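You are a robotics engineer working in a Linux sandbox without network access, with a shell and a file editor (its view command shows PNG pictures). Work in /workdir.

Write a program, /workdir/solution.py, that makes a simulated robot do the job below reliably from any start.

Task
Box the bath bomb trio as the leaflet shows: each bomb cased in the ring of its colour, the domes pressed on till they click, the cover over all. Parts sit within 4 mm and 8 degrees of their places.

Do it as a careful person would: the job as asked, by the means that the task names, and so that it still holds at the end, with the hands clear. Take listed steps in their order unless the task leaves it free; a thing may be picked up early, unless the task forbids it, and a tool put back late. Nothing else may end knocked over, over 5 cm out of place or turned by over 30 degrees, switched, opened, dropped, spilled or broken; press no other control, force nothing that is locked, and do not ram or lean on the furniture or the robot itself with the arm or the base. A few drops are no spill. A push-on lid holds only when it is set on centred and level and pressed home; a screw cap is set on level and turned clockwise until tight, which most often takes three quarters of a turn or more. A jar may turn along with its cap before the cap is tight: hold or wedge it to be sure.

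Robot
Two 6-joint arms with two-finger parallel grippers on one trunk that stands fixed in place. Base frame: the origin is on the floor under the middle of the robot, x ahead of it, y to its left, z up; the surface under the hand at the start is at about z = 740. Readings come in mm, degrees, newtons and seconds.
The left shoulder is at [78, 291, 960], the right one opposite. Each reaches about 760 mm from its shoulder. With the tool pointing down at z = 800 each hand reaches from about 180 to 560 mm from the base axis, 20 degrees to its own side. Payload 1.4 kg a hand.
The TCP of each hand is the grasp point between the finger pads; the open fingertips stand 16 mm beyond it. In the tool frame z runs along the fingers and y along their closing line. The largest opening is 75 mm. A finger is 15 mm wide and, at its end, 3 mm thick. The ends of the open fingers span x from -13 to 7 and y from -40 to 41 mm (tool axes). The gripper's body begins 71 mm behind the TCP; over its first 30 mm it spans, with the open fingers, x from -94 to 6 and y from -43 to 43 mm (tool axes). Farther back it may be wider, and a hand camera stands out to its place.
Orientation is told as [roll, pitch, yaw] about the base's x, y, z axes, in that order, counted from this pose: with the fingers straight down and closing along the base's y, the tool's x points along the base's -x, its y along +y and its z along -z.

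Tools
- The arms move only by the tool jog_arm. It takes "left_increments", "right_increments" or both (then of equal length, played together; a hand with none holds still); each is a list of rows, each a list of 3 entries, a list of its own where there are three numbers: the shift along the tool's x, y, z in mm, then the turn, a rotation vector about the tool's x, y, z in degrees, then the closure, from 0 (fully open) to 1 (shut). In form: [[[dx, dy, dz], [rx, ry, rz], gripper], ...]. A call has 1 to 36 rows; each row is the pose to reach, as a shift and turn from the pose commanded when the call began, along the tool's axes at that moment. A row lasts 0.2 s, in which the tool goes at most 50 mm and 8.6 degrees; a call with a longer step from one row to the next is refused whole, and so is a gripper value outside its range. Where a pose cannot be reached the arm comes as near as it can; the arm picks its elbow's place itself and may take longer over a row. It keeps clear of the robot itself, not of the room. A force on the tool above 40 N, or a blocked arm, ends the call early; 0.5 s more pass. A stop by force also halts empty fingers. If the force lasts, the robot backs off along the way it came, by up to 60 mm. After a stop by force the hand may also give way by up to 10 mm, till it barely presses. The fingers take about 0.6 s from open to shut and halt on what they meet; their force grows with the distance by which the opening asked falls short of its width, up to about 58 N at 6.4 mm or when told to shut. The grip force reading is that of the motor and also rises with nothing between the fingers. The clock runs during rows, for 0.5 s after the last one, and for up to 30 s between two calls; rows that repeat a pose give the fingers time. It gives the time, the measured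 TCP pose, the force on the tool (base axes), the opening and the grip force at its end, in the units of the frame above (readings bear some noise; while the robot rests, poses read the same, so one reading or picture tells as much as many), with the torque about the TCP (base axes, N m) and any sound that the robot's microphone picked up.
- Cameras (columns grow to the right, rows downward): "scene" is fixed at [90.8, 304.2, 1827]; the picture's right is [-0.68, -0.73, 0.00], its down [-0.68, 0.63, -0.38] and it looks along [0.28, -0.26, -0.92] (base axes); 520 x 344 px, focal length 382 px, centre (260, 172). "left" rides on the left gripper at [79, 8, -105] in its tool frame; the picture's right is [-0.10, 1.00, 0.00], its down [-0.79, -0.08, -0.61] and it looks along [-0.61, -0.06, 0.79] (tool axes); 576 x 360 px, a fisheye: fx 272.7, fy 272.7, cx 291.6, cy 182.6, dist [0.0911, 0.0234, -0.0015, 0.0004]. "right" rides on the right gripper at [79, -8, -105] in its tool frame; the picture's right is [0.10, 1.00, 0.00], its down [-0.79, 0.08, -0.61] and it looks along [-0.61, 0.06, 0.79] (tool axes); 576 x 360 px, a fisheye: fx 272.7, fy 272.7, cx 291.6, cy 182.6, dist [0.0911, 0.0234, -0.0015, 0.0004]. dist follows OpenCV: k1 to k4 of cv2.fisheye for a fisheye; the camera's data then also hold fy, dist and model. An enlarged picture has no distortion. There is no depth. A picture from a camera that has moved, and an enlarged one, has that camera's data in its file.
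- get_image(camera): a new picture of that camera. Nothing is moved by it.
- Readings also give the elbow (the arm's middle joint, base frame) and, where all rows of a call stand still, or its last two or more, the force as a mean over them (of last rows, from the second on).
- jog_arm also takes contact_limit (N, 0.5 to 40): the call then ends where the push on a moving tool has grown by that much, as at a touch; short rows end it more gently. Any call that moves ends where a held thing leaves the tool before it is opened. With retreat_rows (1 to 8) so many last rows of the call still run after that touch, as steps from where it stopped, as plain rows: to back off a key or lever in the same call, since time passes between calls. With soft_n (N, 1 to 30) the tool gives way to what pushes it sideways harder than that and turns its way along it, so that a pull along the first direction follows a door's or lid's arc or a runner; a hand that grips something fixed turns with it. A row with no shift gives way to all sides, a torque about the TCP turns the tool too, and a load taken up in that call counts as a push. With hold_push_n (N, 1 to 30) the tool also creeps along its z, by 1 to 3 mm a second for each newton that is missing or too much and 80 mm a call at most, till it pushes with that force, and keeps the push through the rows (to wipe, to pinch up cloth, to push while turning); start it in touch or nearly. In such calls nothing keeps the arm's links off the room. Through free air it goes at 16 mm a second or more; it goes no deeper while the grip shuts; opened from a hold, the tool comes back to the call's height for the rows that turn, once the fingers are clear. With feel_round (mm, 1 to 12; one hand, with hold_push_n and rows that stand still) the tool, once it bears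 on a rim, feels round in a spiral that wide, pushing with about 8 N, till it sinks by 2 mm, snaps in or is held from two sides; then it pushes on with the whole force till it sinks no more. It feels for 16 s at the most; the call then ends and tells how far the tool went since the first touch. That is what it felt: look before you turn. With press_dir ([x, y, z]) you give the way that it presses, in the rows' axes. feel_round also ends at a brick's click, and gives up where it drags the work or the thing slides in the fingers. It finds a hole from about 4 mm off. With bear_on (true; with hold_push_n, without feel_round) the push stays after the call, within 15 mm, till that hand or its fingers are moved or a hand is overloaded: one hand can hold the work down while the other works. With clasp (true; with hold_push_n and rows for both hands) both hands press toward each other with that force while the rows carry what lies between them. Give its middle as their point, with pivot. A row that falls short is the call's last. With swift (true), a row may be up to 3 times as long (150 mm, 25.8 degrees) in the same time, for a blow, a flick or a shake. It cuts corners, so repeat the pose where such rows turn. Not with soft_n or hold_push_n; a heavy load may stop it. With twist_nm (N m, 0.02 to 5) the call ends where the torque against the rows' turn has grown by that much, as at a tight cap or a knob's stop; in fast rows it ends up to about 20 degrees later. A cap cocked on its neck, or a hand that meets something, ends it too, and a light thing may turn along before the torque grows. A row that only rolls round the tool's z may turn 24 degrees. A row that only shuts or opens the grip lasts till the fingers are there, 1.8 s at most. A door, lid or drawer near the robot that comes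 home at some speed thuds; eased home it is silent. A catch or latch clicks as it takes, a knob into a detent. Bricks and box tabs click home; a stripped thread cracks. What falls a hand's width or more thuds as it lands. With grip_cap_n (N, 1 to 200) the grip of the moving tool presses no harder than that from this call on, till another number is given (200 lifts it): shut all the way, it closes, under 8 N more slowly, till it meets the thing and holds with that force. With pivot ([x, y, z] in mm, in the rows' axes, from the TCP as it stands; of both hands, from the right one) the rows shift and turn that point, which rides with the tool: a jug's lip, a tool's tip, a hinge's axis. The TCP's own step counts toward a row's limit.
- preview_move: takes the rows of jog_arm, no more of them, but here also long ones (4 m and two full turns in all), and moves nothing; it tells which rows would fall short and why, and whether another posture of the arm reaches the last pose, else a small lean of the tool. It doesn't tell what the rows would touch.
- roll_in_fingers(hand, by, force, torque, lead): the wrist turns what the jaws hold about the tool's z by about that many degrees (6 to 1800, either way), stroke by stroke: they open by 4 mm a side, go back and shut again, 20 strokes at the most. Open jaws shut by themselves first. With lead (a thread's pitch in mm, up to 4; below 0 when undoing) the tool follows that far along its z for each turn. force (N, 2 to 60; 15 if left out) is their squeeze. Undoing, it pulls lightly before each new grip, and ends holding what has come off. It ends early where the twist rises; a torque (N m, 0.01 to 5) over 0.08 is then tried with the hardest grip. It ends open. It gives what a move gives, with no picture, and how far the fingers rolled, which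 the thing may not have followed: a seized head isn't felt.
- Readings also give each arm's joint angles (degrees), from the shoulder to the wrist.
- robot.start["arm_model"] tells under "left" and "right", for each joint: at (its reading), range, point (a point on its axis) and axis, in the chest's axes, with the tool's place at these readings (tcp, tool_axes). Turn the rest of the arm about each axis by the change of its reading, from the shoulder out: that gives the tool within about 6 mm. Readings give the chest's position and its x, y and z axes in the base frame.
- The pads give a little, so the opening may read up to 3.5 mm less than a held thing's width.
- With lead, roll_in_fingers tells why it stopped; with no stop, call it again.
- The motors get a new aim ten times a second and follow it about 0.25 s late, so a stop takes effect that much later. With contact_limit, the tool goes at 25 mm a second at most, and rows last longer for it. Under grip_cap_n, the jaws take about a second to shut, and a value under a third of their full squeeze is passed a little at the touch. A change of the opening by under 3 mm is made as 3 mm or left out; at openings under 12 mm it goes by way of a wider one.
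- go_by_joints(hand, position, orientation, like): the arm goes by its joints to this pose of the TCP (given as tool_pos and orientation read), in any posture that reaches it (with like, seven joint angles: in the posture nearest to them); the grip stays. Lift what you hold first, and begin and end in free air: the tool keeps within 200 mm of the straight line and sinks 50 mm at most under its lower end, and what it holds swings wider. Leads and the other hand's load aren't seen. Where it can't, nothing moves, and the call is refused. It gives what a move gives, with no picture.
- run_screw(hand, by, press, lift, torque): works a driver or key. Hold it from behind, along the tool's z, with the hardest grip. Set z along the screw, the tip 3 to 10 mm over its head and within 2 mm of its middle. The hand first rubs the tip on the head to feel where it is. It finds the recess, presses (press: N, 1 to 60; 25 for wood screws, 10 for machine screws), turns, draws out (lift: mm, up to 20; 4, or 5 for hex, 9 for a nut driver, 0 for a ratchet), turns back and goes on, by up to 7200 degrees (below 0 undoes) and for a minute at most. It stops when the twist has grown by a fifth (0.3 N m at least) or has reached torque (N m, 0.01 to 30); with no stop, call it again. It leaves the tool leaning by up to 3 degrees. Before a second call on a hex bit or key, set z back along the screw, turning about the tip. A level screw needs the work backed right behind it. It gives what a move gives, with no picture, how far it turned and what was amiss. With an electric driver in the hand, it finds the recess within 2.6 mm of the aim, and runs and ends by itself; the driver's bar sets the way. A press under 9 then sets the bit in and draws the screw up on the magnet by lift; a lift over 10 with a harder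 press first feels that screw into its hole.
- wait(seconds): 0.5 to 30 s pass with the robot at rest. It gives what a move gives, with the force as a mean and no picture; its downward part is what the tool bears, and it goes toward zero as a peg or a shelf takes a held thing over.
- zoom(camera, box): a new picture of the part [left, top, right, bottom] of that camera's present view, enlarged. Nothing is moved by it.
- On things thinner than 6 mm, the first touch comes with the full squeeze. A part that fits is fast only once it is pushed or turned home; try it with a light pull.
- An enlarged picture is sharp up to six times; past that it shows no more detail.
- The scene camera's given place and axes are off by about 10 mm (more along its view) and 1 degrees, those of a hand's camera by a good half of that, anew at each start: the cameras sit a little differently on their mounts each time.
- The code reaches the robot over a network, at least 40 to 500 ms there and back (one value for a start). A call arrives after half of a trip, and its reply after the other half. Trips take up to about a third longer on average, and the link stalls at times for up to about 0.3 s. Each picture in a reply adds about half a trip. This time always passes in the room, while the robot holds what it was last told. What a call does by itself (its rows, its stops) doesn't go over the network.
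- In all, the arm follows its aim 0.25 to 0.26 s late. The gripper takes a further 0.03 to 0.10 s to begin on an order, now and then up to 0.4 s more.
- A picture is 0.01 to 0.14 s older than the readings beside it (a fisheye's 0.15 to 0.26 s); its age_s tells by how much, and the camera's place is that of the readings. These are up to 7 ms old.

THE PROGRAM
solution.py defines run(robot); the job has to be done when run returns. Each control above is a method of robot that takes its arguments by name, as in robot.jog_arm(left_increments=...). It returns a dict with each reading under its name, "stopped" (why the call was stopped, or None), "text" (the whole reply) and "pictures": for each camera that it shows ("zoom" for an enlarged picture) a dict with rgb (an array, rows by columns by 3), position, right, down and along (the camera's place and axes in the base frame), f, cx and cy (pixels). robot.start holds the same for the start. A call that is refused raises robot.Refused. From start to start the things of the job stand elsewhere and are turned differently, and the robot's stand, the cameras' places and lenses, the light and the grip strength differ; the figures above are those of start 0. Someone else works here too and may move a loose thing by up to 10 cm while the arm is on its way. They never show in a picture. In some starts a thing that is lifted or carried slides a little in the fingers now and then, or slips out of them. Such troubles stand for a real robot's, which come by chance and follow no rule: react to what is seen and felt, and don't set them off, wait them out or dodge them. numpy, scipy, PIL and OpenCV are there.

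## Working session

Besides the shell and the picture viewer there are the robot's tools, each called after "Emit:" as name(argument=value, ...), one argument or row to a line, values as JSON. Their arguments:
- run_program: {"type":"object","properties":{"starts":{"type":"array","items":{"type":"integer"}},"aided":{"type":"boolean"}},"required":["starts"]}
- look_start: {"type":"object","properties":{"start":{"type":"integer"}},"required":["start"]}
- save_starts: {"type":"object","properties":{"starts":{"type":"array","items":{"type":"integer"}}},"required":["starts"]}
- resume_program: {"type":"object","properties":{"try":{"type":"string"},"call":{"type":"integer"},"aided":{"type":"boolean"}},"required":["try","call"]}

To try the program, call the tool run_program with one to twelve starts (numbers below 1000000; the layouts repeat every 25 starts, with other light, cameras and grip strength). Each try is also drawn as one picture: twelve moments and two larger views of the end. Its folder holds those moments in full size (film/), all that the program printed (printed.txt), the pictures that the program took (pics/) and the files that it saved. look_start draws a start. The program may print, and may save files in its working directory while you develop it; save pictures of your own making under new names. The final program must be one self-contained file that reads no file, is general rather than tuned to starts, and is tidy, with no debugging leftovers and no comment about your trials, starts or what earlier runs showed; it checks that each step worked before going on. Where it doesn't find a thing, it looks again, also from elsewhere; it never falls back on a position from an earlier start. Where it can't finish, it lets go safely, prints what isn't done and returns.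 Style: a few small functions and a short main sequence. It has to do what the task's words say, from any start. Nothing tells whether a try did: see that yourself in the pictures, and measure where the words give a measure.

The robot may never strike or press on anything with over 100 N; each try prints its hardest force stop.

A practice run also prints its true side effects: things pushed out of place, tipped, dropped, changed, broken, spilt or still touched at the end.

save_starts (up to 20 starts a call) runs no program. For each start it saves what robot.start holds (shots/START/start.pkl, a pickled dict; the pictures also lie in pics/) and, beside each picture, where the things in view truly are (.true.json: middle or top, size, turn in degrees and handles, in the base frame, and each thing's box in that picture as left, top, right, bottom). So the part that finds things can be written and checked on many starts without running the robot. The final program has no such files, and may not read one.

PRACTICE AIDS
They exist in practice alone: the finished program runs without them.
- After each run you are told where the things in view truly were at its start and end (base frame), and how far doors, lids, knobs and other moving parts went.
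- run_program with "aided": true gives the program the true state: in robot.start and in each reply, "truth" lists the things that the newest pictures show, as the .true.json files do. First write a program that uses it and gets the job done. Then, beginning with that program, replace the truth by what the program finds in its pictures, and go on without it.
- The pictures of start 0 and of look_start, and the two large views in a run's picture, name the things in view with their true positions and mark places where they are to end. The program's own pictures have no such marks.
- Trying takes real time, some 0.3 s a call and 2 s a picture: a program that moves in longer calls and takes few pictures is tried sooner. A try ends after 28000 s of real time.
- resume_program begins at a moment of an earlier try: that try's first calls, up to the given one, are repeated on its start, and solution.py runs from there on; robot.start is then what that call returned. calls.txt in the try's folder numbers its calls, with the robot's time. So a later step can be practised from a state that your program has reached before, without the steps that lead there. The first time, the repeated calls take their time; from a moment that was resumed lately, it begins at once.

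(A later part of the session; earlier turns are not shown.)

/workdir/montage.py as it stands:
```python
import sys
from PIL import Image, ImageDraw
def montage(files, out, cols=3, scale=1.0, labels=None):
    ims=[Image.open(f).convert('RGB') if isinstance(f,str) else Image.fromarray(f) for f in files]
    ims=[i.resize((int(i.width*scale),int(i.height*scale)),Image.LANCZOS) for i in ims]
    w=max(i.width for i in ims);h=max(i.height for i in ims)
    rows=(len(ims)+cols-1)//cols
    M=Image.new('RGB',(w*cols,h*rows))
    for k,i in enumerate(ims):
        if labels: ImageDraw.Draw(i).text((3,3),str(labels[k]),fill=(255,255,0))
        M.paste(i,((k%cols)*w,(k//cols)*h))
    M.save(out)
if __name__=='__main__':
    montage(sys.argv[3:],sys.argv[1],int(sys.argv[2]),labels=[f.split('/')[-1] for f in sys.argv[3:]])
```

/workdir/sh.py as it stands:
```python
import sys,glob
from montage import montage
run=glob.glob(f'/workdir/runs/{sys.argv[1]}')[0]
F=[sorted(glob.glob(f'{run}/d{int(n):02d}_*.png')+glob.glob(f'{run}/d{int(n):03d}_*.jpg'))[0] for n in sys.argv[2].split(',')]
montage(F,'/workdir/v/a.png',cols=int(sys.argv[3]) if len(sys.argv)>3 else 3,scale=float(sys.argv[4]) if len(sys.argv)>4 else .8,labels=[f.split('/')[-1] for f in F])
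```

Emit:
run_program(
  starts=[0,21],
  aided=true,
)

```text
start 0: the program crashed; ended at 928 s after 552 calls; force stops 0; side effects: trio dome is still touched; trio dome is still touched; picture: runs/021_start0/film.png
truly, at the start (base frame, mm): gift tray middle [363.0, -28.0, 755.0], turned -154.0 degrees; case cup middle [295.0, 159.0, 760.0], turned 153.0 degrees; small bath bomb middle [576.0, 327.0, 762.0], turned 104.0 degrees; case cup middle [345.0, 434.0, 757.0], turned 153.0 degrees; small bath bomb middle [444.0, 347.0, 768.0], turned 59.0 degrees; case cup middle [309.0, 319.0, 760.0], turned 38.0 degrees; small bath bomb middle [399.0, 180.0, 772.0], turned -90.0 degrees; ribboned cover middle [552.0, -366.0, 788.0], turned -170.0 degrees; case dome middle [327.0, -163.0, 762.0], turned 105.0 degrees; case dome middle [307.0, -260.0, 762.0], turned 80.0 degrees; case dome middle [352.0, -363.0, 762.0], turned 115.0 degrees; bath bomb board middle [399.0, -10.0, 747.0], turned -90.0 degrees; bath bomb leaflet middle [697.0, 21.0, 873.0], turned -85.0 degrees
truly, at the end (base frame, mm): gift tray middle [359.0, -30.0, 755.0], turned -154.0 degrees; case cup middle [422.0, 0.0, 766.0], turned 150.0 degrees; small bath bomb middle [421.0, 1.0, 778.0], turned 73.0 degrees; case cup middle [292.0, -65.0, 771.0], turned 120.0 degrees; small bath bomb middle [359.0, -30.0, 778.0], turned 51.0 degrees; case cup middle [361.0, -30.0, 766.0], turned 39.0 degrees; small bath bomb middle [298.0, -60.0, 781.0], turned -94.0 degrees; ribboned cover middle [552.0, -366.0, 788.0], turned -170.0 degrees; case dome middle [422.0, 0.0, 790.0], turned 72.0 degrees; case dome middle [360.0, -30.0, 790.0], turned 112.0 degrees; case dome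 middle [302.0, -56.0, 792.0], turned 156.0 degrees; bath bomb board middle [399.0, -10.0, 747.0], turned -90.0 degrees; bath bomb leaflet middle [697.0, 21.0, 873.0], turned -85.0 degrees
dome, orange ring: the dome doesn't sit right
dome, orange ring: the dome doesn't sit right
dome, orange ring: the tray isn't seen where it was
Traceback (most recent call last):
  File "/workdir/spy.py", line 63, in run
    try: c.run(Rob(robot)); log('END cpu %d'%time.process_time())
         ~~~~~^^^^^^^^^^^^
  File "/workdir/core.py", line 1088, in run
    job.box(*steps[0])
    ~~~~~~~^^^^^^^^^^^
  File "/workdir/spy.py", line 48, in g
    r=f(self,*a,**k)
  File "/workdir/core.py", line 1069, in box
    if thing := self.try_to_box(name, seat):
                ~~~~~~~~~~~~~~~^^^^^^^^^^^^
  File "/workdir/core.py", line 1051, in try_to_box
    if name == "dome" and not (self.sits(self.press_home(thing), thing, seat) and thing.clicked):
                                         ~~~~~~~~~~~~~~~^^^^^^^
  File "/workdir/core.py", line 1027, in press_home
    arm.press(force)
    ~~~~~~~~~^^^^^^^
  File "/workdir/spy.py", line 48, in g
    r=f(self,*a,**k)
  File "/workdir/core.py", line 662, in press
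    self.jog([np.zeros(6)] * 12, hold_push_n=force, press_dir=(-self.tool[2, :3]).tolist())
    ~~~~~~~~^^^^^^^^^^^^^^^^^^^^^^^^^^^^^^^^^^^^^^^^^^^^^^^^^^^^^^^^^^^^^^^^^^^^^^^^^^^^^^^
  File "/workdir/core.py", line 571, in jog
    self.read(self.robot.jog_arm(**{self.name + "_increments": rows}, **options))
              ~~~~~~~~~~~~~~~~~~^^^^^^^^^^^^^^^^^^^^^^^^^^^^^^^^^^^^^^^^^^^^^^^^
  File "/workdir/spy.py", line 17, in f
    try: r=getattr(s.r,n)(**k)
           ~~~~~~~~~~~~~~^^^^^
Refused: 32 is not a number from 1 to 30

start 21: the program crashed; ended at 773 s after 502 calls; force stops 0; side effects: trio dome is still touched; trio cup is still touched; picture: runs/021_start21/film.png
truly, at the start (base frame, mm): gift tray middle [374.0, 37.0, 755.0], turned 0.0 degrees; case cup middle [542.0, 113.0, 760.0], turned -174.0 degrees; small bath bomb middle [541.0, 396.0, 768.0], turned 31.0 degrees; case cup middle [451.0, 410.0, 760.0], turned -21.0 degrees; small bath bomb middle [353.0, 428.0, 768.0], turned -179.0 degrees; case cup middle [575.0, 466.0, 754.0], turned 171.0 degrees; small bath bomb middle [399.0, 125.0, 768.0], turned -162.0 degrees; ribboned cover middle [512.0, -242.0, 788.0], turned -92.0 degrees; case dome middle [283.0, -94.0, 762.0], turned -29.0 degrees; case dome middle [288.0, -245.0, 762.0], turned -41.0 degrees; case dome middle [473.0, -455.0, 756.0], turned 44.0 degrees; bath bomb board middle [391.0, 45.0, 747.0], turned -90.0 degrees
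truly, at the end (base frame, mm): gift tray middle [362.0, 41.0, 755.0], turned 1.0 degrees; case cup middle [294.0, 40.0, 766.0], turned 164.0 degrees; small bath bomb middle [293.0, 39.0, 778.0], turned 27.0 degrees; case cup middle [350.0, 44.0, 776.0], turned -81.0 degrees; small bath bomb middle [362.0, 41.0, 779.0], turned 114.0 degrees; case cup middle [431.0, 42.0, 766.0], turned 122.0 degrees; small bath bomb middle [431.0, 41.0, 778.0], turned -158.0 degrees; ribboned cover middle [512.0, -242.0, 788.0], turned -92.0 degrees; case dome middle [294.0, 40.0, 790.0], turned 0.0 degrees; case dome middle [373.0, 40.0, 785.0], turned -21.0 degrees; case dome middle [473.0, -455.0, 756.0], turned 44.0 degrees; bath bomb board middle [391.0, 45.0, 747.0], turned -90.0 degrees; bath bomb leaflet middle [730.0, 17.0, 873.0], turned -87.0 degrees
Traceback (most recent call last):
  File "/workdir/spy.py", line 63, in run
    try: c.run(Rob(robot)); log('END cpu %d'%time.process_time())
         ~~~~~^^^^^^^^^^^^
  File "/workdir/core.py", line 1088, in run
    job.box(*steps[0])
    ~~~~~~~^^^^^^^^^^^
  File "/workdir/spy.py", line 48, in g
    r=f(self,*a,**k)
  File "/workdir/core.py", line 1069, in box
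    if thing := self.try_to_box(name, seat):
                ~~~~~~~~~~~~~~~^^^^^^^^^^^^
  File "/workdir/core.py", line 1051, in try_to_box
    if name == "dome" and not (self.sits(self.press_home(thing), thing, seat) and thing.clicked):
                                         ~~~~~~~~~~~~~~~^^^^^^^
  File "/workdir/core.py", line 1027, in press_home
    arm.press(force)
    ~~~~~~~~~^^^^^^^
  File "/workdir/spy.py", line 48, in g
    r=f(self,*a,**k)
  File "/workdir/core.py", line 662, in press
    self.jog([np.zeros(6)] * 12, hold_push_n=force, press_dir=(-self.tool[2, :3]).tolist())
    ~~~~~~~~^^^^^^^^^^^^^^^^^^^^^^^^^^^^^^^^^^^^^^^^^^^^^^^^^^^^^^^^^^^^^^^^^^^^^^^^^^^^^^^
  File "/workdir/core.py", line 571, in jog
    self.read(self.robot.jog_arm(**{self.name + "_increments": rows}, **options))
              ~~~~~~~~~~~~~~~~~~^^^^^^^^^^^^^^^^^^^^^^^^^^^^^^^^^^^^^^^^^^^^^^^^
  File "/workdir/spy.py", line 17, in f
    try: r=getattr(s.r,n)(**k)
           ~~~~~~~~~~~~~~^^^^^
Refused: 32 is not a number from 1 to 30
```

```bash
cd /workdir; wc -l core.py src/*; cut -c1-150 runs/021_start0/log.txt | head -190
```

```text
  1092 core.py
   126 src/a_geom.py
   139 src/b_view.py
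   188 src/c_things.py
   258 src/d_arm.py
   381 src/e_job.py
  2184 total
  22      1 read_tray 1.00 (359.3 -31.3 766.0|-0.9 -0.2|-155.7) d(-0.4 -2.7 2.0)  T(363, -28, 755) t0 y-154
  28      2 read_tray 1.00 (366.7 -31.4 766.2|-0.7 0.5|-155.5) d(0.9 -1.1 2.2)  T(363, -28, 755) t0 y-154
  33      3 read_tray 1.00 (360.5 -31.6 764.4|-0.1 0.4|-155.8) d(-0.6 -0.2 0.4)  T(363, -28, 755) t0 y-154
  37      4 read_tray 1.00 (359.5 -30.6 763.7|-0.2 0.2|-155.6) d(0.7 0.3 -0.3)  T(363, -28, 755) t0 y-154
  42      5 read_tray 1.00 (359.4 -31.4 764.0|0.1 -0.0|-155.6) d(0.3 -0.8 0.0)  T(363, -28, 755) t0 y-154
  42  CALIB left [13.7 10.4  2.   0.7 -0.6 -1.9  0.   0.7  0.1  0.4 -1.5  1.8]
  64      6 read_tray 1.00 (367.0 -42.7 762.6|-0.3 2.4|-156.9) d(-1.4 -0.8 -1.4)  T(363, -28, 755) t0 y-154
  69      7 read_tray 1.00 (359.1 -27.0 766.3|-0.5 -1.1|-156.0) d(1.2 0.5 2.3)  T(363, -28, 755) t0 y-154
  73      8 read_tray 1.00 (361.7 -31.1 763.3|-0.1 -0.1|-155.9) d(-0.1 -1.0 -0.7)  T(363, -28, 755) t0 y-154
  78      9 read_tray 1.00 (358.4 -30.6 764.3|-0.2 -0.2|-155.6) d(-0.1 0.7 0.3)  T(363, -28, 755) t0 y-154
  83     10 read_tray 1.00 (360.3 -31.7 763.7|0.0 -0.8|-155.7) d(-0.4 -0.2 -0.3)  T(363, -28, 755) t0 y-154
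  83  CALIB right [-4.4 -3.  -0.2 -1.  -0.9 -1.   0.   0.5 -0.2 -0.4 -3.1 -2.2]
  92     11 iden_orangebomb 0.68 (587.3 323.4 762.8|-0.0 0.0) d(7.3 -2.6 -5.2)  T(576, 327, 762) t0
  92     12 iden_purplebomb 1.00 (454.2 346.6 770.6|-0.0 0.0) d(-3.8 0.6 2.6)  T(444, 347, 768) t0
  92     13 iden_greenbomb 0.78 (405.9 180.0 771.4|-0.0 0.0) d(-4.1 4.0 3.4)  T(399, 180, 772) t0
  92     14 iden_cup 0.99 (318.6 321.5 776.3|-0.1 -0.7) d(-0.3 0.1 2.3)  T(309, 319, 760) t0
  92     15 iden_dome 0.33 (330.3 313.8 739.2|-2.4 0.4) d(1.3 -0.9 -9.1)  T(327, -163, 762) t0
  92     16 iden_cup 1.00 (300.8 162.3 774.2|0.2 -0.9) d(1.2 -1.4 0.2)  T(295, 159, 760) t0
  92     17 iden_dome 0.33 (309.7 142.8 740.1|-1.7 3.0) d(1.4 -1.7 -8.2)  T(327, -163, 762) t0
  92     18 iden_cup 0.90 (357.0 439.2 775.0|0.4 12.9) d(1.6 0.4 1.0)  T(345, 434, 757) t14
  92     19 iden_dome 0.25 (370.0 439.7 739.1|-5.8 -1.2) d(1.5 -1.5 -9.2)  T(327, -163, 762) t0
 105     20 iden_cup 0.39 (320.5 -119.1 798.8|-2.9 7.4) d(-3.1 22.9 24.8)  T(295, 159, 760) t0
 105     21 iden_dome 0.85 (323.1 -164.7 748.5|0.0 0.1) d(-1.3 1.1 0.2)  T(327, -163, 762) t0
 105     22 iden_cup 0.27 (650.6 133.9 765.6|-1.9 0.4) d(21.7 -2.6 -8.4)  T(295, 159, 760) t0
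 105     23 iden_dome 0.15 (671.7 137.1 740.4|5.3 -0.9) d(16.9 1.6 -7.9)  T(327, -163, 762) t0
 105     24 iden_cup 0.45 (306.1 -208.4 791.9|-5.5 6.8) d(-0.2 18.0 17.9)  T(295, 159, 760) t0
 105     25 iden_dome 0.97 (301.1 -259.9 748.5|-0.2 -0.2) d(-4.6 -2.7 0.2)  T(307, -260, 762) t0
 105     26 iden_cup 0.32 (638.0 179.3 789.5|-1.0 -5.6) d(-4.3 -10.9 15.5)  T(295, 159, 760) t0
 105     27 iden_dome 0.21 (677.9 182.9 748.1|0.5 -5.2) d(8.5 -10.8 -0.2)  T(327, -163, 762) t0
 105     28 iden_cup 0.26 (677.5 37.9 790.9|10.3 2.2) d(15.9 -17.9 16.9)  T(295, 159, 760) t0
 105     29 iden_dome 0.08 (717.9 53.7 754.3|8.5 -2.9) d(27.7 5.4 6.0)  T(327, -163, 762) t0
 113     30 iden_cup 0.31 (281.4 -213.7 790.0|-5.4 6.3) d(-8.5 17.6 16.0)  T(295, 159, 760) t0
 113     31 iden_dome 0.81 (296.4 -259.4 747.3|0.5 0.1) d(-1.6 1.0 -1.0)  T(307, -260, 762) t0
 113     32 iden_cup 0.34 (607.3 141.5 800.4|-2.4 4.2) d(-17.3 1.6 26.4)  T(295, 159, 760) t0
 113     33 iden_dome 0.16 (666.6 142.1 753.7|-0.6 -9.2) d(7.5 2.0 5.4)  T(327, -163, 762) t0
 123     34 iden_orangebomb 0.13 (616.9 -358.9 745.1|-0.0 -0.0) d(4.9 13.1 -22.9)  T(399, 180, 772) t0
 123     35 iden_cover 0.87 (552.7 -375.2 746.9|-0.7 0.8|9.3) d(2.8 0.3 0.9)  T(552, -366, 788) t0 y-170
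 123     36 iden_cup 0.39 (337.4 -371.5 780.0|-3.4 -0.1) d(-0.5 -2.0 6.0)  T(295, 159, 760) t0
 123     37 iden_dome 0.85 (348.4 -368.8 755.4|-0.5 0.8) d(-1.6 -2.4 7.1)  T(352, -363, 762) t0
 123  LOOSE ora[587 323] pur[454 347] gre[406 180] cup[319 322] cup[301 162] cup[357 439] dom[ 323 -165] dom[ 301 -260] cov[ 553 -375] dom[ 348 -369]
 123 BOX cup orange call 76 cpu 16
 123 
 123  PLAN l r277 lean15 swing0 c0.0 w52 -> l r471 lean15 swing0 c0.0 w52 
 136     38 meas_cup 0.94 (298.2 158.3 774.8|-0.1 -0.1) d(-0.3 -4.7 0.6)  T(295, 159, 760) t0
 139     39 meas_cup 0.95 (297.9 158.3 774.4|-0.0 -0.0) d(-0.2 -0.1 -0.4)  T(295, 159, 760) t0
 147     40 meas_cup 0.89 (297.9 158.3 774.4|-0.1 0.0) d(-0.0 -0.0 -0.0)  T(295, 159, 760) t0
 152     41 meas_cup 0.94 (299.2 157.5 805.2|-0.6 0.2) d(0.6 0.4 -0.4) op50.0 T(296, 159, 791) t0
 162     42 meas_cup 0.95 (419.2 -0.5 828.3|0.6 -0.6) d(-1.2 0.1 0.7) op49.7 T(423, 6, 814) t1 rel(-68.8 -4.3)
 162     43 read_tray 1.00 (358.9 -32.7 764.2|-0.1 0.2|-155.9) d(0.9 1.1 0.2)  T(363, -28, 755) t0 y-154
 166     44 meas_cup 0.97 (420.1 -2.0 799.1|0.2 -0.2) d(-0.0 0.0 0.0) op49.7 T(424, 3, 785) t0 rel(-68.4 -1.1)
 166     45 read_tray 1.00 (359.0 -31.7 763.8|-0.1 0.1|-155.8) d(0.4 0.2 -0.2)  T(363, -28, 755) t0 y-154
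 173     46 meas_cup 0.97 (422.6 -4.2 784.9|-0.2 0.2) d(0.0 -0.0 -0.0) op49.7 T(426, 1, 771) t0 rel(-69.3 1.6)
 173     47 read_tray 1.00 (359.0 -31.3 763.8|-0.1 0.1|-155.9) d(0.3 -0.1 -0.2)  T(363, -28, 755) t0 y-154
 180     48 meas_cup 0.95 (422.4 -4.6 785.3|-0.0 0.4) d(0.0 -0.0 -0.0) op49.7 T(426, 0, 771) t0 rel(-68.9 2.5)
 180     49 read_tray 1.00 (359.4 -31.2 764.0|-0.1 0.1|-155.8) d(-0.2 -0.1 0.0)  T(363, -28, 755) t0 y-154
 180   over [ 1.  -1.3  3.2  0.2]
 183   sunk [-0.4  0.1 -2.   0.2]
 183   release at (-67.8 -0.3 16.1|-0.4 0.2)
 189     50 meas_cup 0.95 (421.4 -3.9 780.0|-0.1 0.0) d(0.8 -0.2 -0.1)  T(424, 1, 766) t0 rel(-67.5 0.7)
 189     51 read_tray 1.00 (359.6 -31.4 763.8|-0.1 0.1|-155.8) d(-0.3 0.2 -0.2)  T(363, -28, 755) t0 y-154
 189  SEAT cup (0.4 0.2 0.1|0.1 0.1) True
 189 BOX cup purple call 114 cpu 19
 189 
 189  PLAN l r259 lean15 swing0 c0.0 w52 -> l r446 lean15 swing45 c0.7 w52 
 197     52 meas_cup 0.90 (318.4 320.5 777.9|-0.3 -0.9) d(-0.2 -1.0 1.7)  T(309, 319, 760) t0
 200     53 meas_cup 0.88 (318.0 320.2 777.5|-0.2 -1.0) d(-0.4 -0.2 -0.4)  T(309, 319, 760) t0
 206     54 meas_cup 0.89 (317.7 321.1 777.1|-0.3 -0.9) d(-0.2 0.9 -0.4)  T(309, 319, 760) t0
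 209     55 meas_cup 0.88 (317.8 321.1 777.3|-0.4 -1.0) d(0.1 -0.1 0.1)  T(309, 319, 760) t0
 214     56 meas_cup 0.83 (320.0 320.0 807.8|-1.0 -0.7) d(0.6 -0.8 -0.5) op50.1 T(310, 319, 791) t1
 224     57 meas_cup 0.83 (356.5 -29.1 829.6|0.9 -0.3) d(-1.4 0.1 1.0) op49.7 T(362, -24, 815) t1 rel(-0.9 -4.0)
 224     58 read_tray 1.00 (358.2 -32.5 763.8|0.2 0.1|-155.6) d(1.4 0.7 -0.2)  T(363, -28, 755) t0 y-154
 227     59 meas_cup 0.87 (357.5 -30.5 798.9|0.3 -0.3) d(-0.0 0.0 0.0) op49.7 T(363, -26, 785) t0 rel(-0.9 -1.8)
 227     60 read_tray 1.00 (357.8 -32.2 763.7|0.1 -0.0|-155.7) d(1.7 0.2 -0.3)  T(363, -28, 755) t0 y-154
 241     61 meas_cup 0.92 (359.0 -32.9 785.6|0.2 0.5) d(-0.0 -0.0 -0.0) op49.7 T(364, -29, 771) t0 rel(-0.5 1.3)
 241     62 read_tray 1.00 (358.8 -31.6 763.7|0.1 0.0|-155.7) d(0.6 0.0 -0.3)  T(363, -28, 755) t0 y-154
 244     63 meas_cup 0.91 (360.0 -33.1 786.0|-0.0 0.6) d(0.0 -0.0 -0.0) op49.7 T(365, -30, 771) t1 rel(-0.9 2.7)
 244     64 read_tray 1.00 (359.3 -31.4 764.0|0.0 0.1|-155.7) d(0.1 0.1 -0.0)  T(363, -28, 755) t0 y-154
 244   over [ 0.7 -1.7  4.   0.1]
 247   sunk [-0.6  0.3 -1.3  0. ]
 247   release at (0.4 -0.5 16.7|-0.5 0.3)
 252     65 meas_cup 0.92 (359.4 -31.6 780.0|0.0 -0.1) d(0.7 -0.5 -0.6)  T(363, -28, 766) t0 rel(0.0 0.0)
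 252     66 read_tray 1.00 (359.3 -31.4 764.0|0.1 -0.1|-155.6) d(-0.0 0.1 0.0)  T(363, -28, 755) t0 y-154
 252  SEAT cup (0.1 0.2 0.0|0.0 -0.1) True
 252 BOX cup green call 153 cpu 21
 252 
 252  PLAN l r328 lean15 swing1 c0.0 w52 -> l r430 lean15 swing60 c1.0 w52 
 263     67 meas_cup 0.83 (359.8 437.7 775.8|0.2 13.1) d(1.9 -2.6 0.5)  T(345, 434, 757) t14
 266     68 meas_cup 0.85 (360.0 437.3 775.5|0.1 13.2) d(0.0 -0.4 -0.4)  T(345, 434, 757) t14
 272     69 meas_cup 0.86 (359.7 437.4 775.3|0.2 13.1) d(-0.2 0.3 -0.1)  T(345, 434, 757) t14
 277     70 meas_cup 0.83 (361.5 436.8 805.5|-0.0 13.5) d(-0.1 -0.7 0.2) op49.6 T(347, 434, 787) t14
 289     71 meas_cup 0.86 (295.9 -58.2 828.4|0.4 -0.5) d(-0.1 0.0 0.0) op49.6 T(301, -55, 814) t1 rel(67.6 -2.9)
 289     72 read_tray 1.00 (357.9 -32.0 763.8|0.1 -0.0|-155.8) d(1.5 0.1 -0.2)  T(363, -28, 755) t0 y-154
 292     73 meas_cup 0.83 (296.5 -58.9 800.0|0.1 -0.3) d(0.0 -0.0 -0.0) op49.6 T(302, -57, 786) t0 rel(67.5 -0.7)
 292     74 read_tray 1.00 (358.6 -31.1 763.8|0.0 -0.1|-155.8) d(0.5 -0.5 -0.2)  T(363, -28, 755) t0 y-154
 300     75 meas_cup 0.87 (297.5 -61.0 785.9|-0.1 0.2) d(-0.0 -0.0 0.0) op49.6 T(303, -59, 772) t0 rel(67.5 1.6)
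 300     76 read_tray 1.00 (358.6 -31.2 764.0|0.0 -0.0|-155.8) d(0.5 -0.3 -0.0)  T(363, -28, 755) t0 y-154
 300   over [ 0.8 -1.8  3.9  0.1]
 303   sunk [-0.2  0.7 -1.9  0.1]
 303   release at (68.2 -0.9 16.1|-0.1 0.6)
 309     77 meas_cup 0.92 (296.8 -59.3 780.2|0.0 0.0) d(0.0 -0.8 0.1)  T(301, -57, 766) t0 rel(68.4 -1.1)
 309     78 read_tray 1.00 (359.1 -31.6 764.2|0.0 -0.1|-155.7) d(0.3 0.2 0.2)  T(363, -28, 755) t0 y-154
 309  SEAT cup (0.2 -0.4 -0.0|-0.0 -0.1) True
 309 BOX orange bomb orange call 185 cpu 23
 309 
 309  PLAN l r527 lean15 swing0 c0.0 w44 -> l r471 lean15 swing30 c0.2 w44 
 320     79 meas_orangebomb 0.90 (587.7 318.1 765.5|-0.0 0.0) d(0.1 -5.3 2.8)  T(576, 327, 762) t0
 323     80 meas_orangebomb 0.92 (587.5 317.6 765.5|-0.0 0.0) d(-0.2 -0.4 -0.0)  T(576, 327, 762) t0
 337     81 meas_orangebomb 0.97 (587.6 317.4 765.1|-0.0 0.0) d(0.1 -0.3 -0.4)  T(576, 327, 762) t0
 342     82 meas_orangebomb 1.00 (586.8 317.6 792.9|0.3 0.1) d(0.0 0.5 -0.1) op44.0 T(575, 328, 790) t0
 352     83 meas_orangebomb 1.00 (420.0 -2.7 826.0|0.4 -0.3) d(0.1 -0.0 -0.1) op44.0 T(421, 3, 826) t1 rel(-65.7 -2.4)
 352     84 read_tray 1.00 (361.0 -32.0 764.5|-0.1 -0.1|-155.8) d(-1.3 1.3 0.5)  T(363, -28, 755) t0 y-154
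 356     85 meas_orangebomb 1.00 (420.1 -2.3 804.7|0.3 -0.5) d(-0.1 -0.0 0.0) op44.0 T(422, 3, 805) t1 rel(-66.6 -2.0)
 356     86 read_tray 1.00 (360.1 -31.5 764.0|-0.0 -0.1|-155.7) d(-0.7 0.6 -0.0)  T(363, -28, 755) t0 y-154
 363     87 meas_orangebomb 1.00 (421.9 -4.7 791.3|-0.2 0.1) d(-0.3 -0.0 0.2) op44.0 T(425, 0, 791) t1 rel(-68.0 2.0)
 363     88 read_tray 1.00 (359.5 -31.6 763.9|0.0 -0.0|-155.8) d(-0.1 0.4 -0.1)  T(363, -28, 755) t0 y-154
 363   over [ 0.3 -1.   2.4  0. ]
 366   sunk [-0.6 -0.  -1.3  0. ]
 366   release at (-67.5 0.1 23.6|-0.0 0.3)
 371     89 meas_orangebomb 0.62 (420.7 -4.2 778.8|0.2 -0.3) d(0.1 -0.6 -8.8)  T(424, 1, 778) t1 rel(-67.5 0.7)
 371     90 read_tray 1.00 (359.3 -31.7 764.3|0.1 -0.0|-155.8) d(0.1 0.4 0.3)  T(363, -28, 755) t0 y-154
 371  SEAT orange bomb (0.7 0.0 0.6|0.0 0.3) True
 371 BOX purple bomb purple call 221 cpu 25
 371 
 371  PLAN l r396 lean15 swing0 c0.0 w44 -> l r446 lean15 swing45 c0.6 w44 
 382     91 meas_purplebomb 1.00 (453.8 342.8 769.4|0.0 0.0) d(-0.9 -3.7 -1.3)  T(444, 347, 768) t0
 384     92 meas_purplebomb 1.00 (453.4 342.3 768.9|0.0 0.0) d(-0.4 -0.5 -0.4)  T(444, 347, 768) t0
 393     93 meas_purplebomb 1.00 (453.1 342.0 769.2|-0.0 0.0) d(-0.3 -0.2 0.2)  T(444, 347, 768) t0
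 398     94 meas_purplebomb 1.00 (452.9 342.0 798.6|0.0 -0.0) d(0.2 0.1 -0.1) op44.0 T(443, 347, 798) t0
 408     95 meas_purplebomb 1.00 (357.3 -29.4 825.1|0.5 -0.6) d(-0.1 0.0 0.1) op44.0 T(361, -26, 826) t1 rel(0.9 -2.7)
 408     96 read_tray 0.99 (358.7 -31.1 763.7|0.0 -0.1|-155.8) d(0.4 -0.4 -0.3)  T(363, -28, 755) t0 y-154
 412     97 meas_purplebomb 1.00 (357.7 -30.3 805.0|0.4 -0.6) d(-0.1 0.0 0.1) op44.0 T(362, -27, 805) t1 rel(0.5 -1.3)
 412     98 read_tray 0.98 (359.0 -31.2 764.1|-0.1 -0.1|-155.7) d(0.2 -0.2 0.1)  T(363, -28, 755) t0 y-154
 427     99 meas_purplebomb 1.00 (358.4 -32.0 790.8|-0.0 0.1) d(-0.3 -0.0 0.2) op44.0 T(363, -28, 791) t0 rel(0.0 0.0)
 427    100 read_tray 0.96 (358.9 -31.4 763.9|-0.1 0.0|-155.7) d(0.3 -0.1 -0.1)  T(363, -28, 755) t0 y-154
 432    101 meas_purplebomb 1.00 (359.9 -32.9 790.9|-0.2 0.3) d(0.1 -0.0 -0.1) op44.0 T(364, -30, 791) t1 rel(-0.0 2.2)
 432    102 read_tray 0.97 (359.3 -31.1 764.1|-0.0 -0.0|-155.6) d(-0.1 -0.1 0.1)  T(363, -28, 755) t0 y-154
 435    103 meas_purplebomb 1.00 (360.2 -32.4 791.0|-0.4 0.1) d(-0.0 0.0 0.1) op44.0 T(364, -29, 791) t1 rel(-0.5 1.3)
 435    104 read_tray 0.94 (359.2 -31.3 764.0|-0.0 -0.0|-155.8) d(0.1 -0.1 0.0)  T(363, -28, 755) t0 y-154
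 435   over [ 1.1 -1.1  1.9  0. ]
 438   sunk [ 0.4 -0.4 -0.5 -0. ]
 438   release at (-0.1 0.5 24.5|0.3 -0.0)
 443    105 meas_purplebomb 0.72 (359.3 -32.1 778.9|-0.2 -0.1) d(-0.3 -0.4 -9.6)  T(364, -28, 778) t1 rel(-0.9 0.4)
 443    106 read_tray 1.00 (359.1 -31.5 763.9|0.0 -0.1|-155.7) d(0.3 0.1 -0.1)  T(363, -28, 755) t0 y-154
 443  SEAT purple bomb (0.0 0.5 1.0|0.2 -0.1) True
 443 BOX green bomb green call 265 cpu 27
 443 
 443  PLAN r r591 lean30 swing0 c1.6 w44 -> r r338 lean15 swing0 c0.0 w44 
 462    107 meas_greenbomb 0.97 (395.8 176.6 772.6|0.0 0.0) d(-8.7 6.3 1.2)  T(399, 180, 772) t0
 465    108 meas_greenbomb 0.91 (395.9 176.4 772.1|0.0 -0.0) d(-0.1 -0.3 -0.5)  T(399, 180, 772) t0
 470    109 meas_greenbomb 0.90 (396.2 176.5 771.7|0.0 -0.0) d(0.2 -0.2 -0.4)  T(399, 180, 772) t0
 480    110 meas_greenbomb 0.92 (396.1 176.1 771.7|-0.0 -0.0) d(-0.4 -0.2 0.0)  T(399, 180, 772) t0
 485    111 meas_greenbomb 1.00 (394.6 173.2 797.4|0.4 0.8) d(0.1 0.2 -0.2) op44.0 T(397, 177, 798) t1
 496    112 meas_greenbomb 1.00 (295.5 -60.5 826.1|0.5 0.5) d(-0.2 -0.0 0.2) op44.0 T(299, -57, 827) t15 rel(70.2 -2.0)
 496    113 read_tray 1.00 (359.6 -32.6 763.4|0.0 -0.3|-155.7) d(0.2 1.3 -0.6)  T(363, -28, 755) t0 y-154
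 499    114 meas_greenbomb 1.00 (296.9 -60.6 805.1|0.2 0.1) d(-0.1 -0.0 0.0) op44.0 T(301, -58, 806) t15 rel(68.9 -0.2)
 499    115 read_tray 1.00 (359.6 -32.3 763.6|0.1 -0.3|-155.8) d(0.1 1.0 -0.4)  T(363, -28, 755) t0 y-154
 508    116 meas_greenbomb 1.00 (298.7 -58.6 792.3|-0.4 -0.3) d(-0.1 -0.0 0.1) op44.0 T(303, -56, 793) t14 rel(66.2 -1.1)
 508    117 read_tray 1.00 (359.5 -32.0 763.5|0.0 -0.3|-155.7) d(0.1 0.7 -0.5)  T(363, -28, 755) t0 y-154
 508   over [1.2 1.3 3.9 0.1]
 511   sunk [-0.5 -0.  -0.7  0. ]
 511   release at (68.5 0.2 24.0|-0.3 -0.2)
 516    118 meas_greenbomb 0.63 (296.0 -60.0 779.1|0.1 0.3) d(-0.8 0.4 -8.8)  T(301, -58, 778) t15 rel(68.9 -0.2)
 516    119 read_tray 1.00 (359.2 -31.2 763.9|0.0 -0.1|-155.7) d(0.0 -0.1 -0.1)  T(363, -28, 755) t0 y-154
 516  SEAT green bomb (1.4 0.2 1.3|-0.3 -0.4) True
 516 BOX dome orange call 304 cpu 30
 516 
 516  PLAN r r295 lean15 swing0 c0.0 w57 -> r r467 lean15 swing0 c0.0 w57 
 525    120 meas_dome 0.63 (321.4 -165.8 748.9|-0.2 0.0) d(-2.1 -0.2 0.4)  T(327, -163, 762) t0
 528    121 meas_dome 0.68 (321.6 -166.5 748.4|-0.2 0.0) d(-0.2 -0.8 -0.5)  T(327, -163, 762) t0
 532    122 meas_dome 0.73 (321.3 -166.8 748.2|-0.2 0.1) d(-0.3 -0.1 -0.2)  T(327, -163, 762) t0
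 537    123 meas_dome 0.94 (321.2 -166.6 778.4|-0.1 0.1) d(-0.0 0.2 0.2) op54.3 T(327, -163, 792) t0
 546    124 meas_dome 0.84 (422.2 -2.9 826.8|0.1 -0.0) d(0.0 0.0 0.0) op54.3 T(427, 1, 840) t0 rel(-70.2 2.0)
 546    125 read_tray 0.80 (358.7 -29.1 764.7|-0.2 -0.0|-155.7) d(-0.4 -2.3 0.7)  T(363, -28, 755) t0 y-154
 550    126 meas_dome 0.84 (421.6 -3.0 800.1|-0.2 0.1) d(-0.4 -0.0 0.3) op56.7 T(426, 3, 814) t0 rel(-70.2 -0.2)
 550    127 read_tray 0.78 (359.1 -31.2 763.6|-0.2 0.0|-155.6) d(0.1 -0.2 -0.4)  T(363, -28, 755) t0 y-154
 557    128 meas_dome 0.84 (421.9 -2.3 784.6|-0.3 -0.1) d(-0.1 -0.0 0.0) op56.7 T(427, 4, 798) t0 rel(-71.6 -0.7)
 557    129 read_tray 0.76 (359.1 -31.1 763.6|-0.2 0.0|-155.6) d(0.0 -0.3 -0.4)  T(363, -28, 755) t0 y-154
 557   over [ 0.9  0.7  2.5 -0.3]
 561   sunk [-0.3  0.  -0.2 -0.3]
 563   release at (-68.4 -0.5 16.6|0.2 -0.0)
 569    130 meas_dome 0.64 (421.8 -2.0 778.4|6.6 4.5) d(0.7 0.3 -2.2)  T(427, 4, 794) t6 rel(-71.6 -0.7)
 569    131 read_tray 0.71 (359.2 -31.2 764.1|-0.0 0.1|-155.7) d(-0.0 -0.1 0.1)  T(363, -28, 755) t0 y-154
 569  SEAT dome (-1.0 -0.8 1.1|-7.9 -1.3) False
 569  TROUBLE the dome doesn't sit right
 574 
 574  PLAN r r468 lean20 swing-14 c0.6 w57 -> r r467 lean20 swing0 c0.3 w57 
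 579    132 meas_dome 0.58 (421.4 -0.2 774.6|9.9 3.0) d(0.9 2.1 -3.6)  T(427, 4, 794) t6 rel(-71.6 -0.7)
 582    133 meas_dome 0.64 (421.1 -2.2 779.3|6.1 3.9) d(-1.9 -1.6 4.5)  T(427, 4, 794) t6 rel(-71.6 -0.7)
 590    134 meas_dome 0.72 (420.8 -2.5 780.3|4.8 4.6) d(-0.6 -0.2 0.9)  T(427, 4, 794) t6 rel(-71.6 -0.7)
 593    135 meas_dome 0.72 (420.8 -2.1 780.2|4.8 4.6) d(0.2 0.4 -0.0)  T(427, 4, 794) t6 rel(-71.6 -0.7)
```

```bash
cd /workdir; cut -c1-150 runs/021_start0/log.txt | sed -n '191,330p' | grep -v "^  File\|^    "; python3 sh.py 021_start0 122,124,126,128,130,134 3 0.8
```

```text
 598    136 meas_dome 0.76 (419.5 -3.3 809.4|4.9 4.7) d(0.6 0.0 -0.3) op58.2 T(426, 3, 823) t7 rel(-70.2 -0.2)
 605    137 meas_dome 0.78 (421.7 -2.2 828.0|-0.2 -0.1) d(-0.1 -0.0 0.0) op58.2 T(426, 4, 842) t0 rel(-70.7 -1.1)
 605    138 read_tray 0.70 (359.5 -31.6 763.7|-0.1 0.0|-155.7) d(-0.1 0.4 -0.3)  T(363, -28, 755) t0 y-154
 609    139 meas_dome 0.86 (421.6 -2.6 799.7|-0.2 -0.1) d(0.1 0.0 -0.1) op58.2 T(425, 4, 814) t0 rel(-69.8 -1.6)
 609    140 read_tray 0.76 (359.6 -31.5 763.8|-0.1 -0.0|-155.8) d(-0.2 0.3 -0.2)  T(363, -28, 755) t0 y-154
 614    141 meas_dome 0.84 (422.4 -2.1 786.3|-0.5 -0.3) d(-0.2 -0.1 0.2) op58.2 T(426, 4, 800) t1 rel(-70.7 -1.1)
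 614    142 read_tray 0.73 (359.5 -31.4 764.0|-0.1 -0.1|-155.8) d(-0.2 0.2 0.0)  T(363, -28, 755) t0 y-154
 614   over [0.9 1.4 3.8 0. ]
 618   sunk [-0.6  0.4 -1.   0.1]
 620   release at (-69.2 -0.5 15.2|0.5 0.0)
 625    143 meas_dome 0.71 (422.5 -3.1 780.3|6.5 2.1) d(-0.1 -0.8 1.0)  T(428, 3, 794) t7 rel(-72.0 0.6)
 625    144 read_tray 0.68 (359.4 -31.2 764.2|-0.0 -0.0|-155.7) d(-0.2 -0.1 0.2)  T(363, -28, 755) t0 y-154
 625  SEAT dome (-1.1 0.4 2.8|-6.8 0.7) False
 625  TROUBLE the dome doesn't sit right
 630 
 630  PLAN r r468 lean20 swing13 c1.3 w57 -> r r467 lean20 swing-15 c1.1 w57 
 633    145 meas_dome 0.61 (423.4 -4.0 780.0|6.1 1.6) d(0.1 -1.2 -0.0)  T(428, 3, 794) t7 rel(-72.0 0.6)
 636    146 meas_dome 0.75 (423.4 -4.6 780.3|6.3 2.0) d(-0.6 -0.3 0.4)  T(428, 3, 794) t7 rel(-72.0 0.6)
 642    147 meas_dome 0.73 (422.6 -4.0 779.9|6.4 2.1) d(0.1 0.9 -0.5)  T(428, 3, 794) t7 rel(-72.0 0.6)
 647    148 meas_dome 0.83 (421.3 -5.9 810.4|6.1 2.6) d(-0.3 -0.5 0.5) op56.8 T(427, 2, 824) t7 rel(-70.7 1.1)
 655    149 meas_dome 0.68 (421.0 -3.0 826.3|-0.0 -0.3) d(-0.0 -0.0 0.0) op56.8 T(426, 2, 840) t0 rel(-69.8 0.7)
 655    150 read_tray 0.63 (359.1 -30.7 763.4|-0.0 0.2|-155.7) d(-0.1 -0.7 -0.6)  T(363, -28, 755) t0 y-154
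 659    151 meas_dome 0.88 (421.0 -2.8 799.0|-0.1 -0.1) d(0.2 0.0 -0.2) op56.8 T(427, 2, 813) t0 rel(-70.7 1.1)
 659    152 read_tray 0.70 (358.5 -30.3 763.6|0.1 0.3|-155.6) d(0.3 -1.2 -0.4)  T(363, -28, 755) t0 y-154
 664    153 meas_dome 0.77 (421.7 -2.3 784.6|-0.1 0.1) d(-0.3 -0.0 0.2) op56.8 T(427, 3, 798) t0 rel(-71.1 0.2)
 664    154 read_tray 0.70 (359.0 -30.9 764.0|0.1 -0.1|-155.7) d(0.1 -0.5 0.0)  T(363, -28, 755) t0 y-154
 664   over [0.7 0.5 2.4 0. ]
 668   sunk [ 0.  -0.4 -0.7 -0. ]
 670   release at (-67.5 0.1 15.3|-0.1 -0.2)
 676    155 meas_dome 0.62 (421.3 -3.2 777.6|-0.2 -0.1) d(0.5 0.2 -1.6)  T(426, 2, 791) t0 rel(-69.8 0.7)
 676    156 read_tray 0.59 (359.2 -30.9 764.0|0.0 0.1|-155.8) d(-0.1 -0.4 0.0)  T(363, -28, 755) t0 y-154
 676    157 read_tray 0.63 (359.0 -31.1 763.9|-0.0 0.2|-155.8) d(-11.7 -2.4 -11.9)  T(363, -28, 755) t0 y-154
 676  TROUBLE the tray isn't seen where it was
 683 
 683  PLAN r r467 lean10 swing30 c1.9 w57 -> r r467 lean10 swing0 c0.5 w57 
 689    158 meas_dome 0.49 (423.3 -5.5 776.4|-1.3 4.2) d(-1.5 -2.7 -1.3)  T(426, 2, 791) t0 rel(-69.8 0.7)
 692    159 meas_dome 0.57 (423.3 -6.3 778.3|-0.3 -0.3) d(-0.8 -0.4 1.9)  T(426, 2, 791) t0 rel(-69.8 0.7)
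 700    160 meas_dome 0.58 (423.8 -6.7 779.0|-2.0 -1.3) d(-0.2 -0.6 0.7)  T(426, 2, 791) t0 rel(-69.8 0.7)
 703    161 meas_dome 0.57 (423.8 -7.0 779.0|-1.9 -0.9) d(-0.2 -0.1 0.0)  T(426, 2, 791) t0 rel(-69.8 0.7)
 708    162 meas_dome 0.79 (422.1 -8.0 808.6|0.2 0.2) d(-0.7 0.5 -0.3) op56.4 T(425, 1, 821) t0 rel(-68.4 1.1)
 714    163 meas_dome 0.82 (420.5 -1.2 826.2|-0.0 -0.2) d(0.0 -0.0 -0.0) op56.4 T(425, 7, 838) t1 rel(-71.1 -4.3)
 714    164 read_tray 0.78 (359.8 -32.6 764.7|-0.3 0.3|-155.8) d(0.1 1.4 0.7)  T(363, -28, 755) t0 y-154
 718    165 meas_dome 0.78 (421.9 -3.2 800.7|-0.4 0.1) d(0.0 0.0 -0.0) op56.4 T(426, 5, 813) t1 rel(-71.1 -2.0)
 718    166 read_tray 0.77 (359.4 -32.5 764.3|-0.0 0.1|-155.8) d(0.3 1.1 0.3)  T(363, -28, 755) t0 y-154
 727    167 meas_dome 0.70 (421.9 -2.8 785.1|-0.8 0.3) d(0.2 0.0 -0.2) op56.4 T(427, 3, 798) t1 rel(-71.1 0.2)
 727    168 read_tray 0.77 (358.7 -31.1 764.0|-0.1 -0.1|-155.6) d(0.5 -0.4 0.0)  T(363, -28, 755) t0 y-154
 727   over [1.3 0.2 2.6 0.1]
 731   sunk [ 0.4 -0.2  0.6  0.1]
 733   release at (-67.5 0.1 14.1|0.2 -0.2)
 738    169 meas_dome 0.56 (421.4 -2.7 776.2|2.1 -0.1) d(1.1 0.4 -1.9)  T(426, 3, 791) t0 rel(-70.2 -0.2)
 738    170 read_tray 0.80 (359.1 -31.3 764.3|0.0 -0.0|-155.7) d(0.1 -0.1 0.3)  T(363, -28, 755) t0 y-154
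 738  SEAT dome (-0.5 -0.3 -1.4|-1.8 0.9) True
 742    171 meas_dome 0.57 (421.4 -3.2 775.4|4.6 -0.6) d(-0.4 -0.2 -0.5)  T(426, 3, 791) t0 rel(-70.2 -0.2)
 755   press from [424.3  -0.9 814.8]
 758    HEARD snap
 758   pressed 24 [425.5  -0.8 809.3] F[2.0, 1.3, 19.6]
 761    172 meas_dome 0.58 (422.2 -2.9 775.4|1.4 -0.4) d(0.8 -0.2 0.1)  T(426, 3, 790) t0 rel(-69.8 0.7)
 761    173 read_tray 0.75 (359.7 -31.3 764.6|-0.1 -0.0|-155.7) d(-0.4 0.2 0.6)  T(363, -27, 755) t0 y-154
 761  SEAT dome (-0.6 -0.2 -2.6|-1.2 0.9) True
 761 BOX dome purple call 458 cpu 44
 761 
 761  PLAN r r244 lean15 swing0 c0.0 w57 -> r r402 lean15 swing0 c0.0 w57 
 772    174 meas_dome 0.65 (300.1 -264.5 750.2|-0.3 0.8) d(-1.8 -4.3 1.7)  T(307, -260, 762) t0
 775    175 meas_dome 0.72 (299.9 -265.2 749.5|-0.2 0.7) d(-0.3 -0.7 -0.6)  T(307, -260, 762) t0
 781    176 meas_dome 0.74 (299.5 -264.7 748.8|-0.2 0.7) d(-0.3 0.6 -0.7)  T(307, -260, 762) t0
 786    177 meas_dome 0.94 (300.2 -264.8 780.0|-0.1 0.2) d(0.1 0.2 0.0) op54.7 T(308, -260, 792) t0
 796    178 meas_dome 0.82 (360.5 -30.7 827.4|-0.2 -0.0) d(0.2 0.0 -0.2) op54.7 T(365, -26, 841) t0 rel(-2.2 -0.0)
 796    179 read_tray 0.91 (359.7 -30.8 763.9|0.1 -0.0|-155.7) d(-0.6 -0.3 -0.1)  T(363, -27, 755) t0 y-154
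 800    180 meas_dome 0.79 (360.2 -31.1 800.9|0.2 0.2) d(-0.8 -0.3 0.7) op56.7 T(366, -25, 814) t0 rel(-3.6 -0.5)
 800    181 read_tray 0.79 (359.4 -31.3 763.7|0.1 -0.1|-155.7) d(-0.1 0.0 -0.3)  T(363, -27, 755) t0 y-154
 813    182 meas_dome 0.72 (360.5 -30.4 784.7|0.0 -0.5) d(0.4 0.1 -0.4) op56.7 T(365, -25, 798) t1 rel(-2.7 -0.9)
 813    183 read_tray 0.74 (359.7 -31.9 763.8|0.0 -0.0|-155.8) d(-0.2 0.7 -0.2)  T(363, -27, 755) t0 y-154
 813   over [ 0.7  1.5  2.6 -0. ]
 816   sunk [-0.7  0.9 -0.6  0. ]
 818   release at (-0.5 -0.0 17.6|-0.1 0.3)
 824    184 meas_dome 0.71 (358.6 -32.2 777.4|0.0 -0.2) d(-1.6 -0.1 -4.2)  T(364, -28, 791) t0 rel(0.4 0.9)
 824    185 read_tray 0.90 (359.2 -31.0 764.0|0.0 -0.0|-155.7) d(-0.1 -0.3 -0.0)  T(364, -27, 755) t0 y-154
 824  SEAT dome (1.1 0.9 0.1|0.1 0.1) True
 827    186 meas_dome 0.71 (359.2 -33.0 777.6|-0.1 -0.2) d(0.2 -0.7 0.2)  T(364, -28, 791) t0 rel(0.4 0.9)
 834   press from [361.3 -31.  818.1]
 837    HEARD snap
 837   pressed 24 [367.4 -25.1 810.6] F[-4.6, -2.3, 22.9]
 840    187 meas_dome 0.71 (359.7 -32.2 776.6|-0.0 -0.2) d(0.9 0.3 -1.0)  T(364, -27, 790) t0 rel(-0.0 -0.0)
 840    188 read_tray 0.85 (360.3 -31.1 764.4|-0.1 -0.1|-155.8) d(-1.0 0.2 0.4)  T(364, -27, 755) t0 y-154
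 840  SEAT dome (0.9 0.7 -1.2|-0.0 0.1) True
 840 BOX dome green call 503 cpu 47
 840 
 840  PLAN r r296 lean15 swing0 c0.0 w57 -> r r338 lean15 swing0 c0.0 w57 
 850    189 meas_dome 0.67 (343.0 -369.8 752.5|-0.2 1.2) d(-5.1 -2.1 -2.9)  T(352, -363, 762) t0
 853    190 meas_dome 0.79 (342.6 -370.2 751.4|-0.2 1.3) d(-0.3 -0.5 -1.1)  T(352, -363, 762) t0
 859    191 meas_dome 0.67 (342.6 -369.4 751.3|-0.2 1.2) d(-0.1 0.7 -0.1)  T(352, -363, 762) t0
 865    192 meas_dome 0.84 (344.0 -370.3 780.3|-1.0 0.8) d(1.8 -0.1 -1.2) op55.3 T(352, -363, 793) t1
 874    193 meas_dome 0.94 (297.1 -57.5 826.4|0.2 -0.2) d(0.1 0.0 -0.1) op55.3 T(302, -55, 842) t1 rel(68.0 -2.0)
 874    194 read_tray 1.00 (359.0 -30.7 763.8|0.1 -0.2|-155.6) d(0.0 -0.7 -0.2)  T(364, -27, 755) t0 y-154
 878    195 meas_dome 0.97 (296.4 -59.7 802.5|0.7 0.4) d(-2.0 -0.2 1.9) op58.0 T(303, -55, 816) t1 rel(67.1 -1.6)
 878    196 read_tray 0.89 (359.3 -31.8 764.0|-0.0 -0.2|-155.7) d(0.1 0.4 0.0)  T(364, -27, 755) t0 y-154
 889    197 meas_dome 0.75 (299.0 -57.8 786.8|-0.3 -0.2) d(-0.2 -0.1 0.2) op58.0 T(306, -54, 801) t1 rel(64.0 -1.2)
 889    198 read_tray 0.79 (358.7 -31.4 764.6|-0.4 -0.4|-155.6) d(0.6 -0.2 0.6)  T(364, -27, 755) t0 y-154
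 900    199 meas_dome 0.72 (298.9 -58.3 786.6|0.0 0.0) d(0.0 0.0 -0.1) op58.0 T(305, -54, 801) t1 rel(64.9 -1.6)
 900    200 read_tray 0.78 (359.3 -31.5 764.0|-0.2 -0.3|-155.8) d(0.0 0.2 0.0)  T(364, -27, 755) t0 y-154
 900   over [ 1.7  1.2  4.6 -0. ]
 904   sunk [-1.7 -2.3 -4.7 -0. ]
 906   release at (69.9 1.1 12.9|-0.1 -0.1)
 911    201 meas_dome 0.79 (296.5 -60.4 777.3|0.3 0.2) d(0.8 0.1 0.4)  T(302, -57, 791) t0 rel(68.9 -0.2)
 911    202 read_tray 0.82 (359.8 -31.2 763.4|0.2 -0.1|-155.8) d(-0.5 0.1 -0.6)  T(364, -27, 755) t0 y-154
 911  SEAT dome (1.7 0.6 0.4|-0.2 -0.2) True
 914    203 meas_dome 0.75 (296.0 -60.5 777.6|0.4 0.1) d(-0.0 -0.0 -0.1)  T(302, -57, 791) t0 rel(68.9 -0.2)
 924   press from [298.3 -58.2 818.5]
 927   pressed 24 [317.3 -39.  789.4] F[-1.2, -0.8, 16.7]
 927   press from [317.3 -39.  789.4]
 927    REFUSED jog_arm 32 is not a number from 1 to 30
 927 CRASH Traceback (most recent call last):
```

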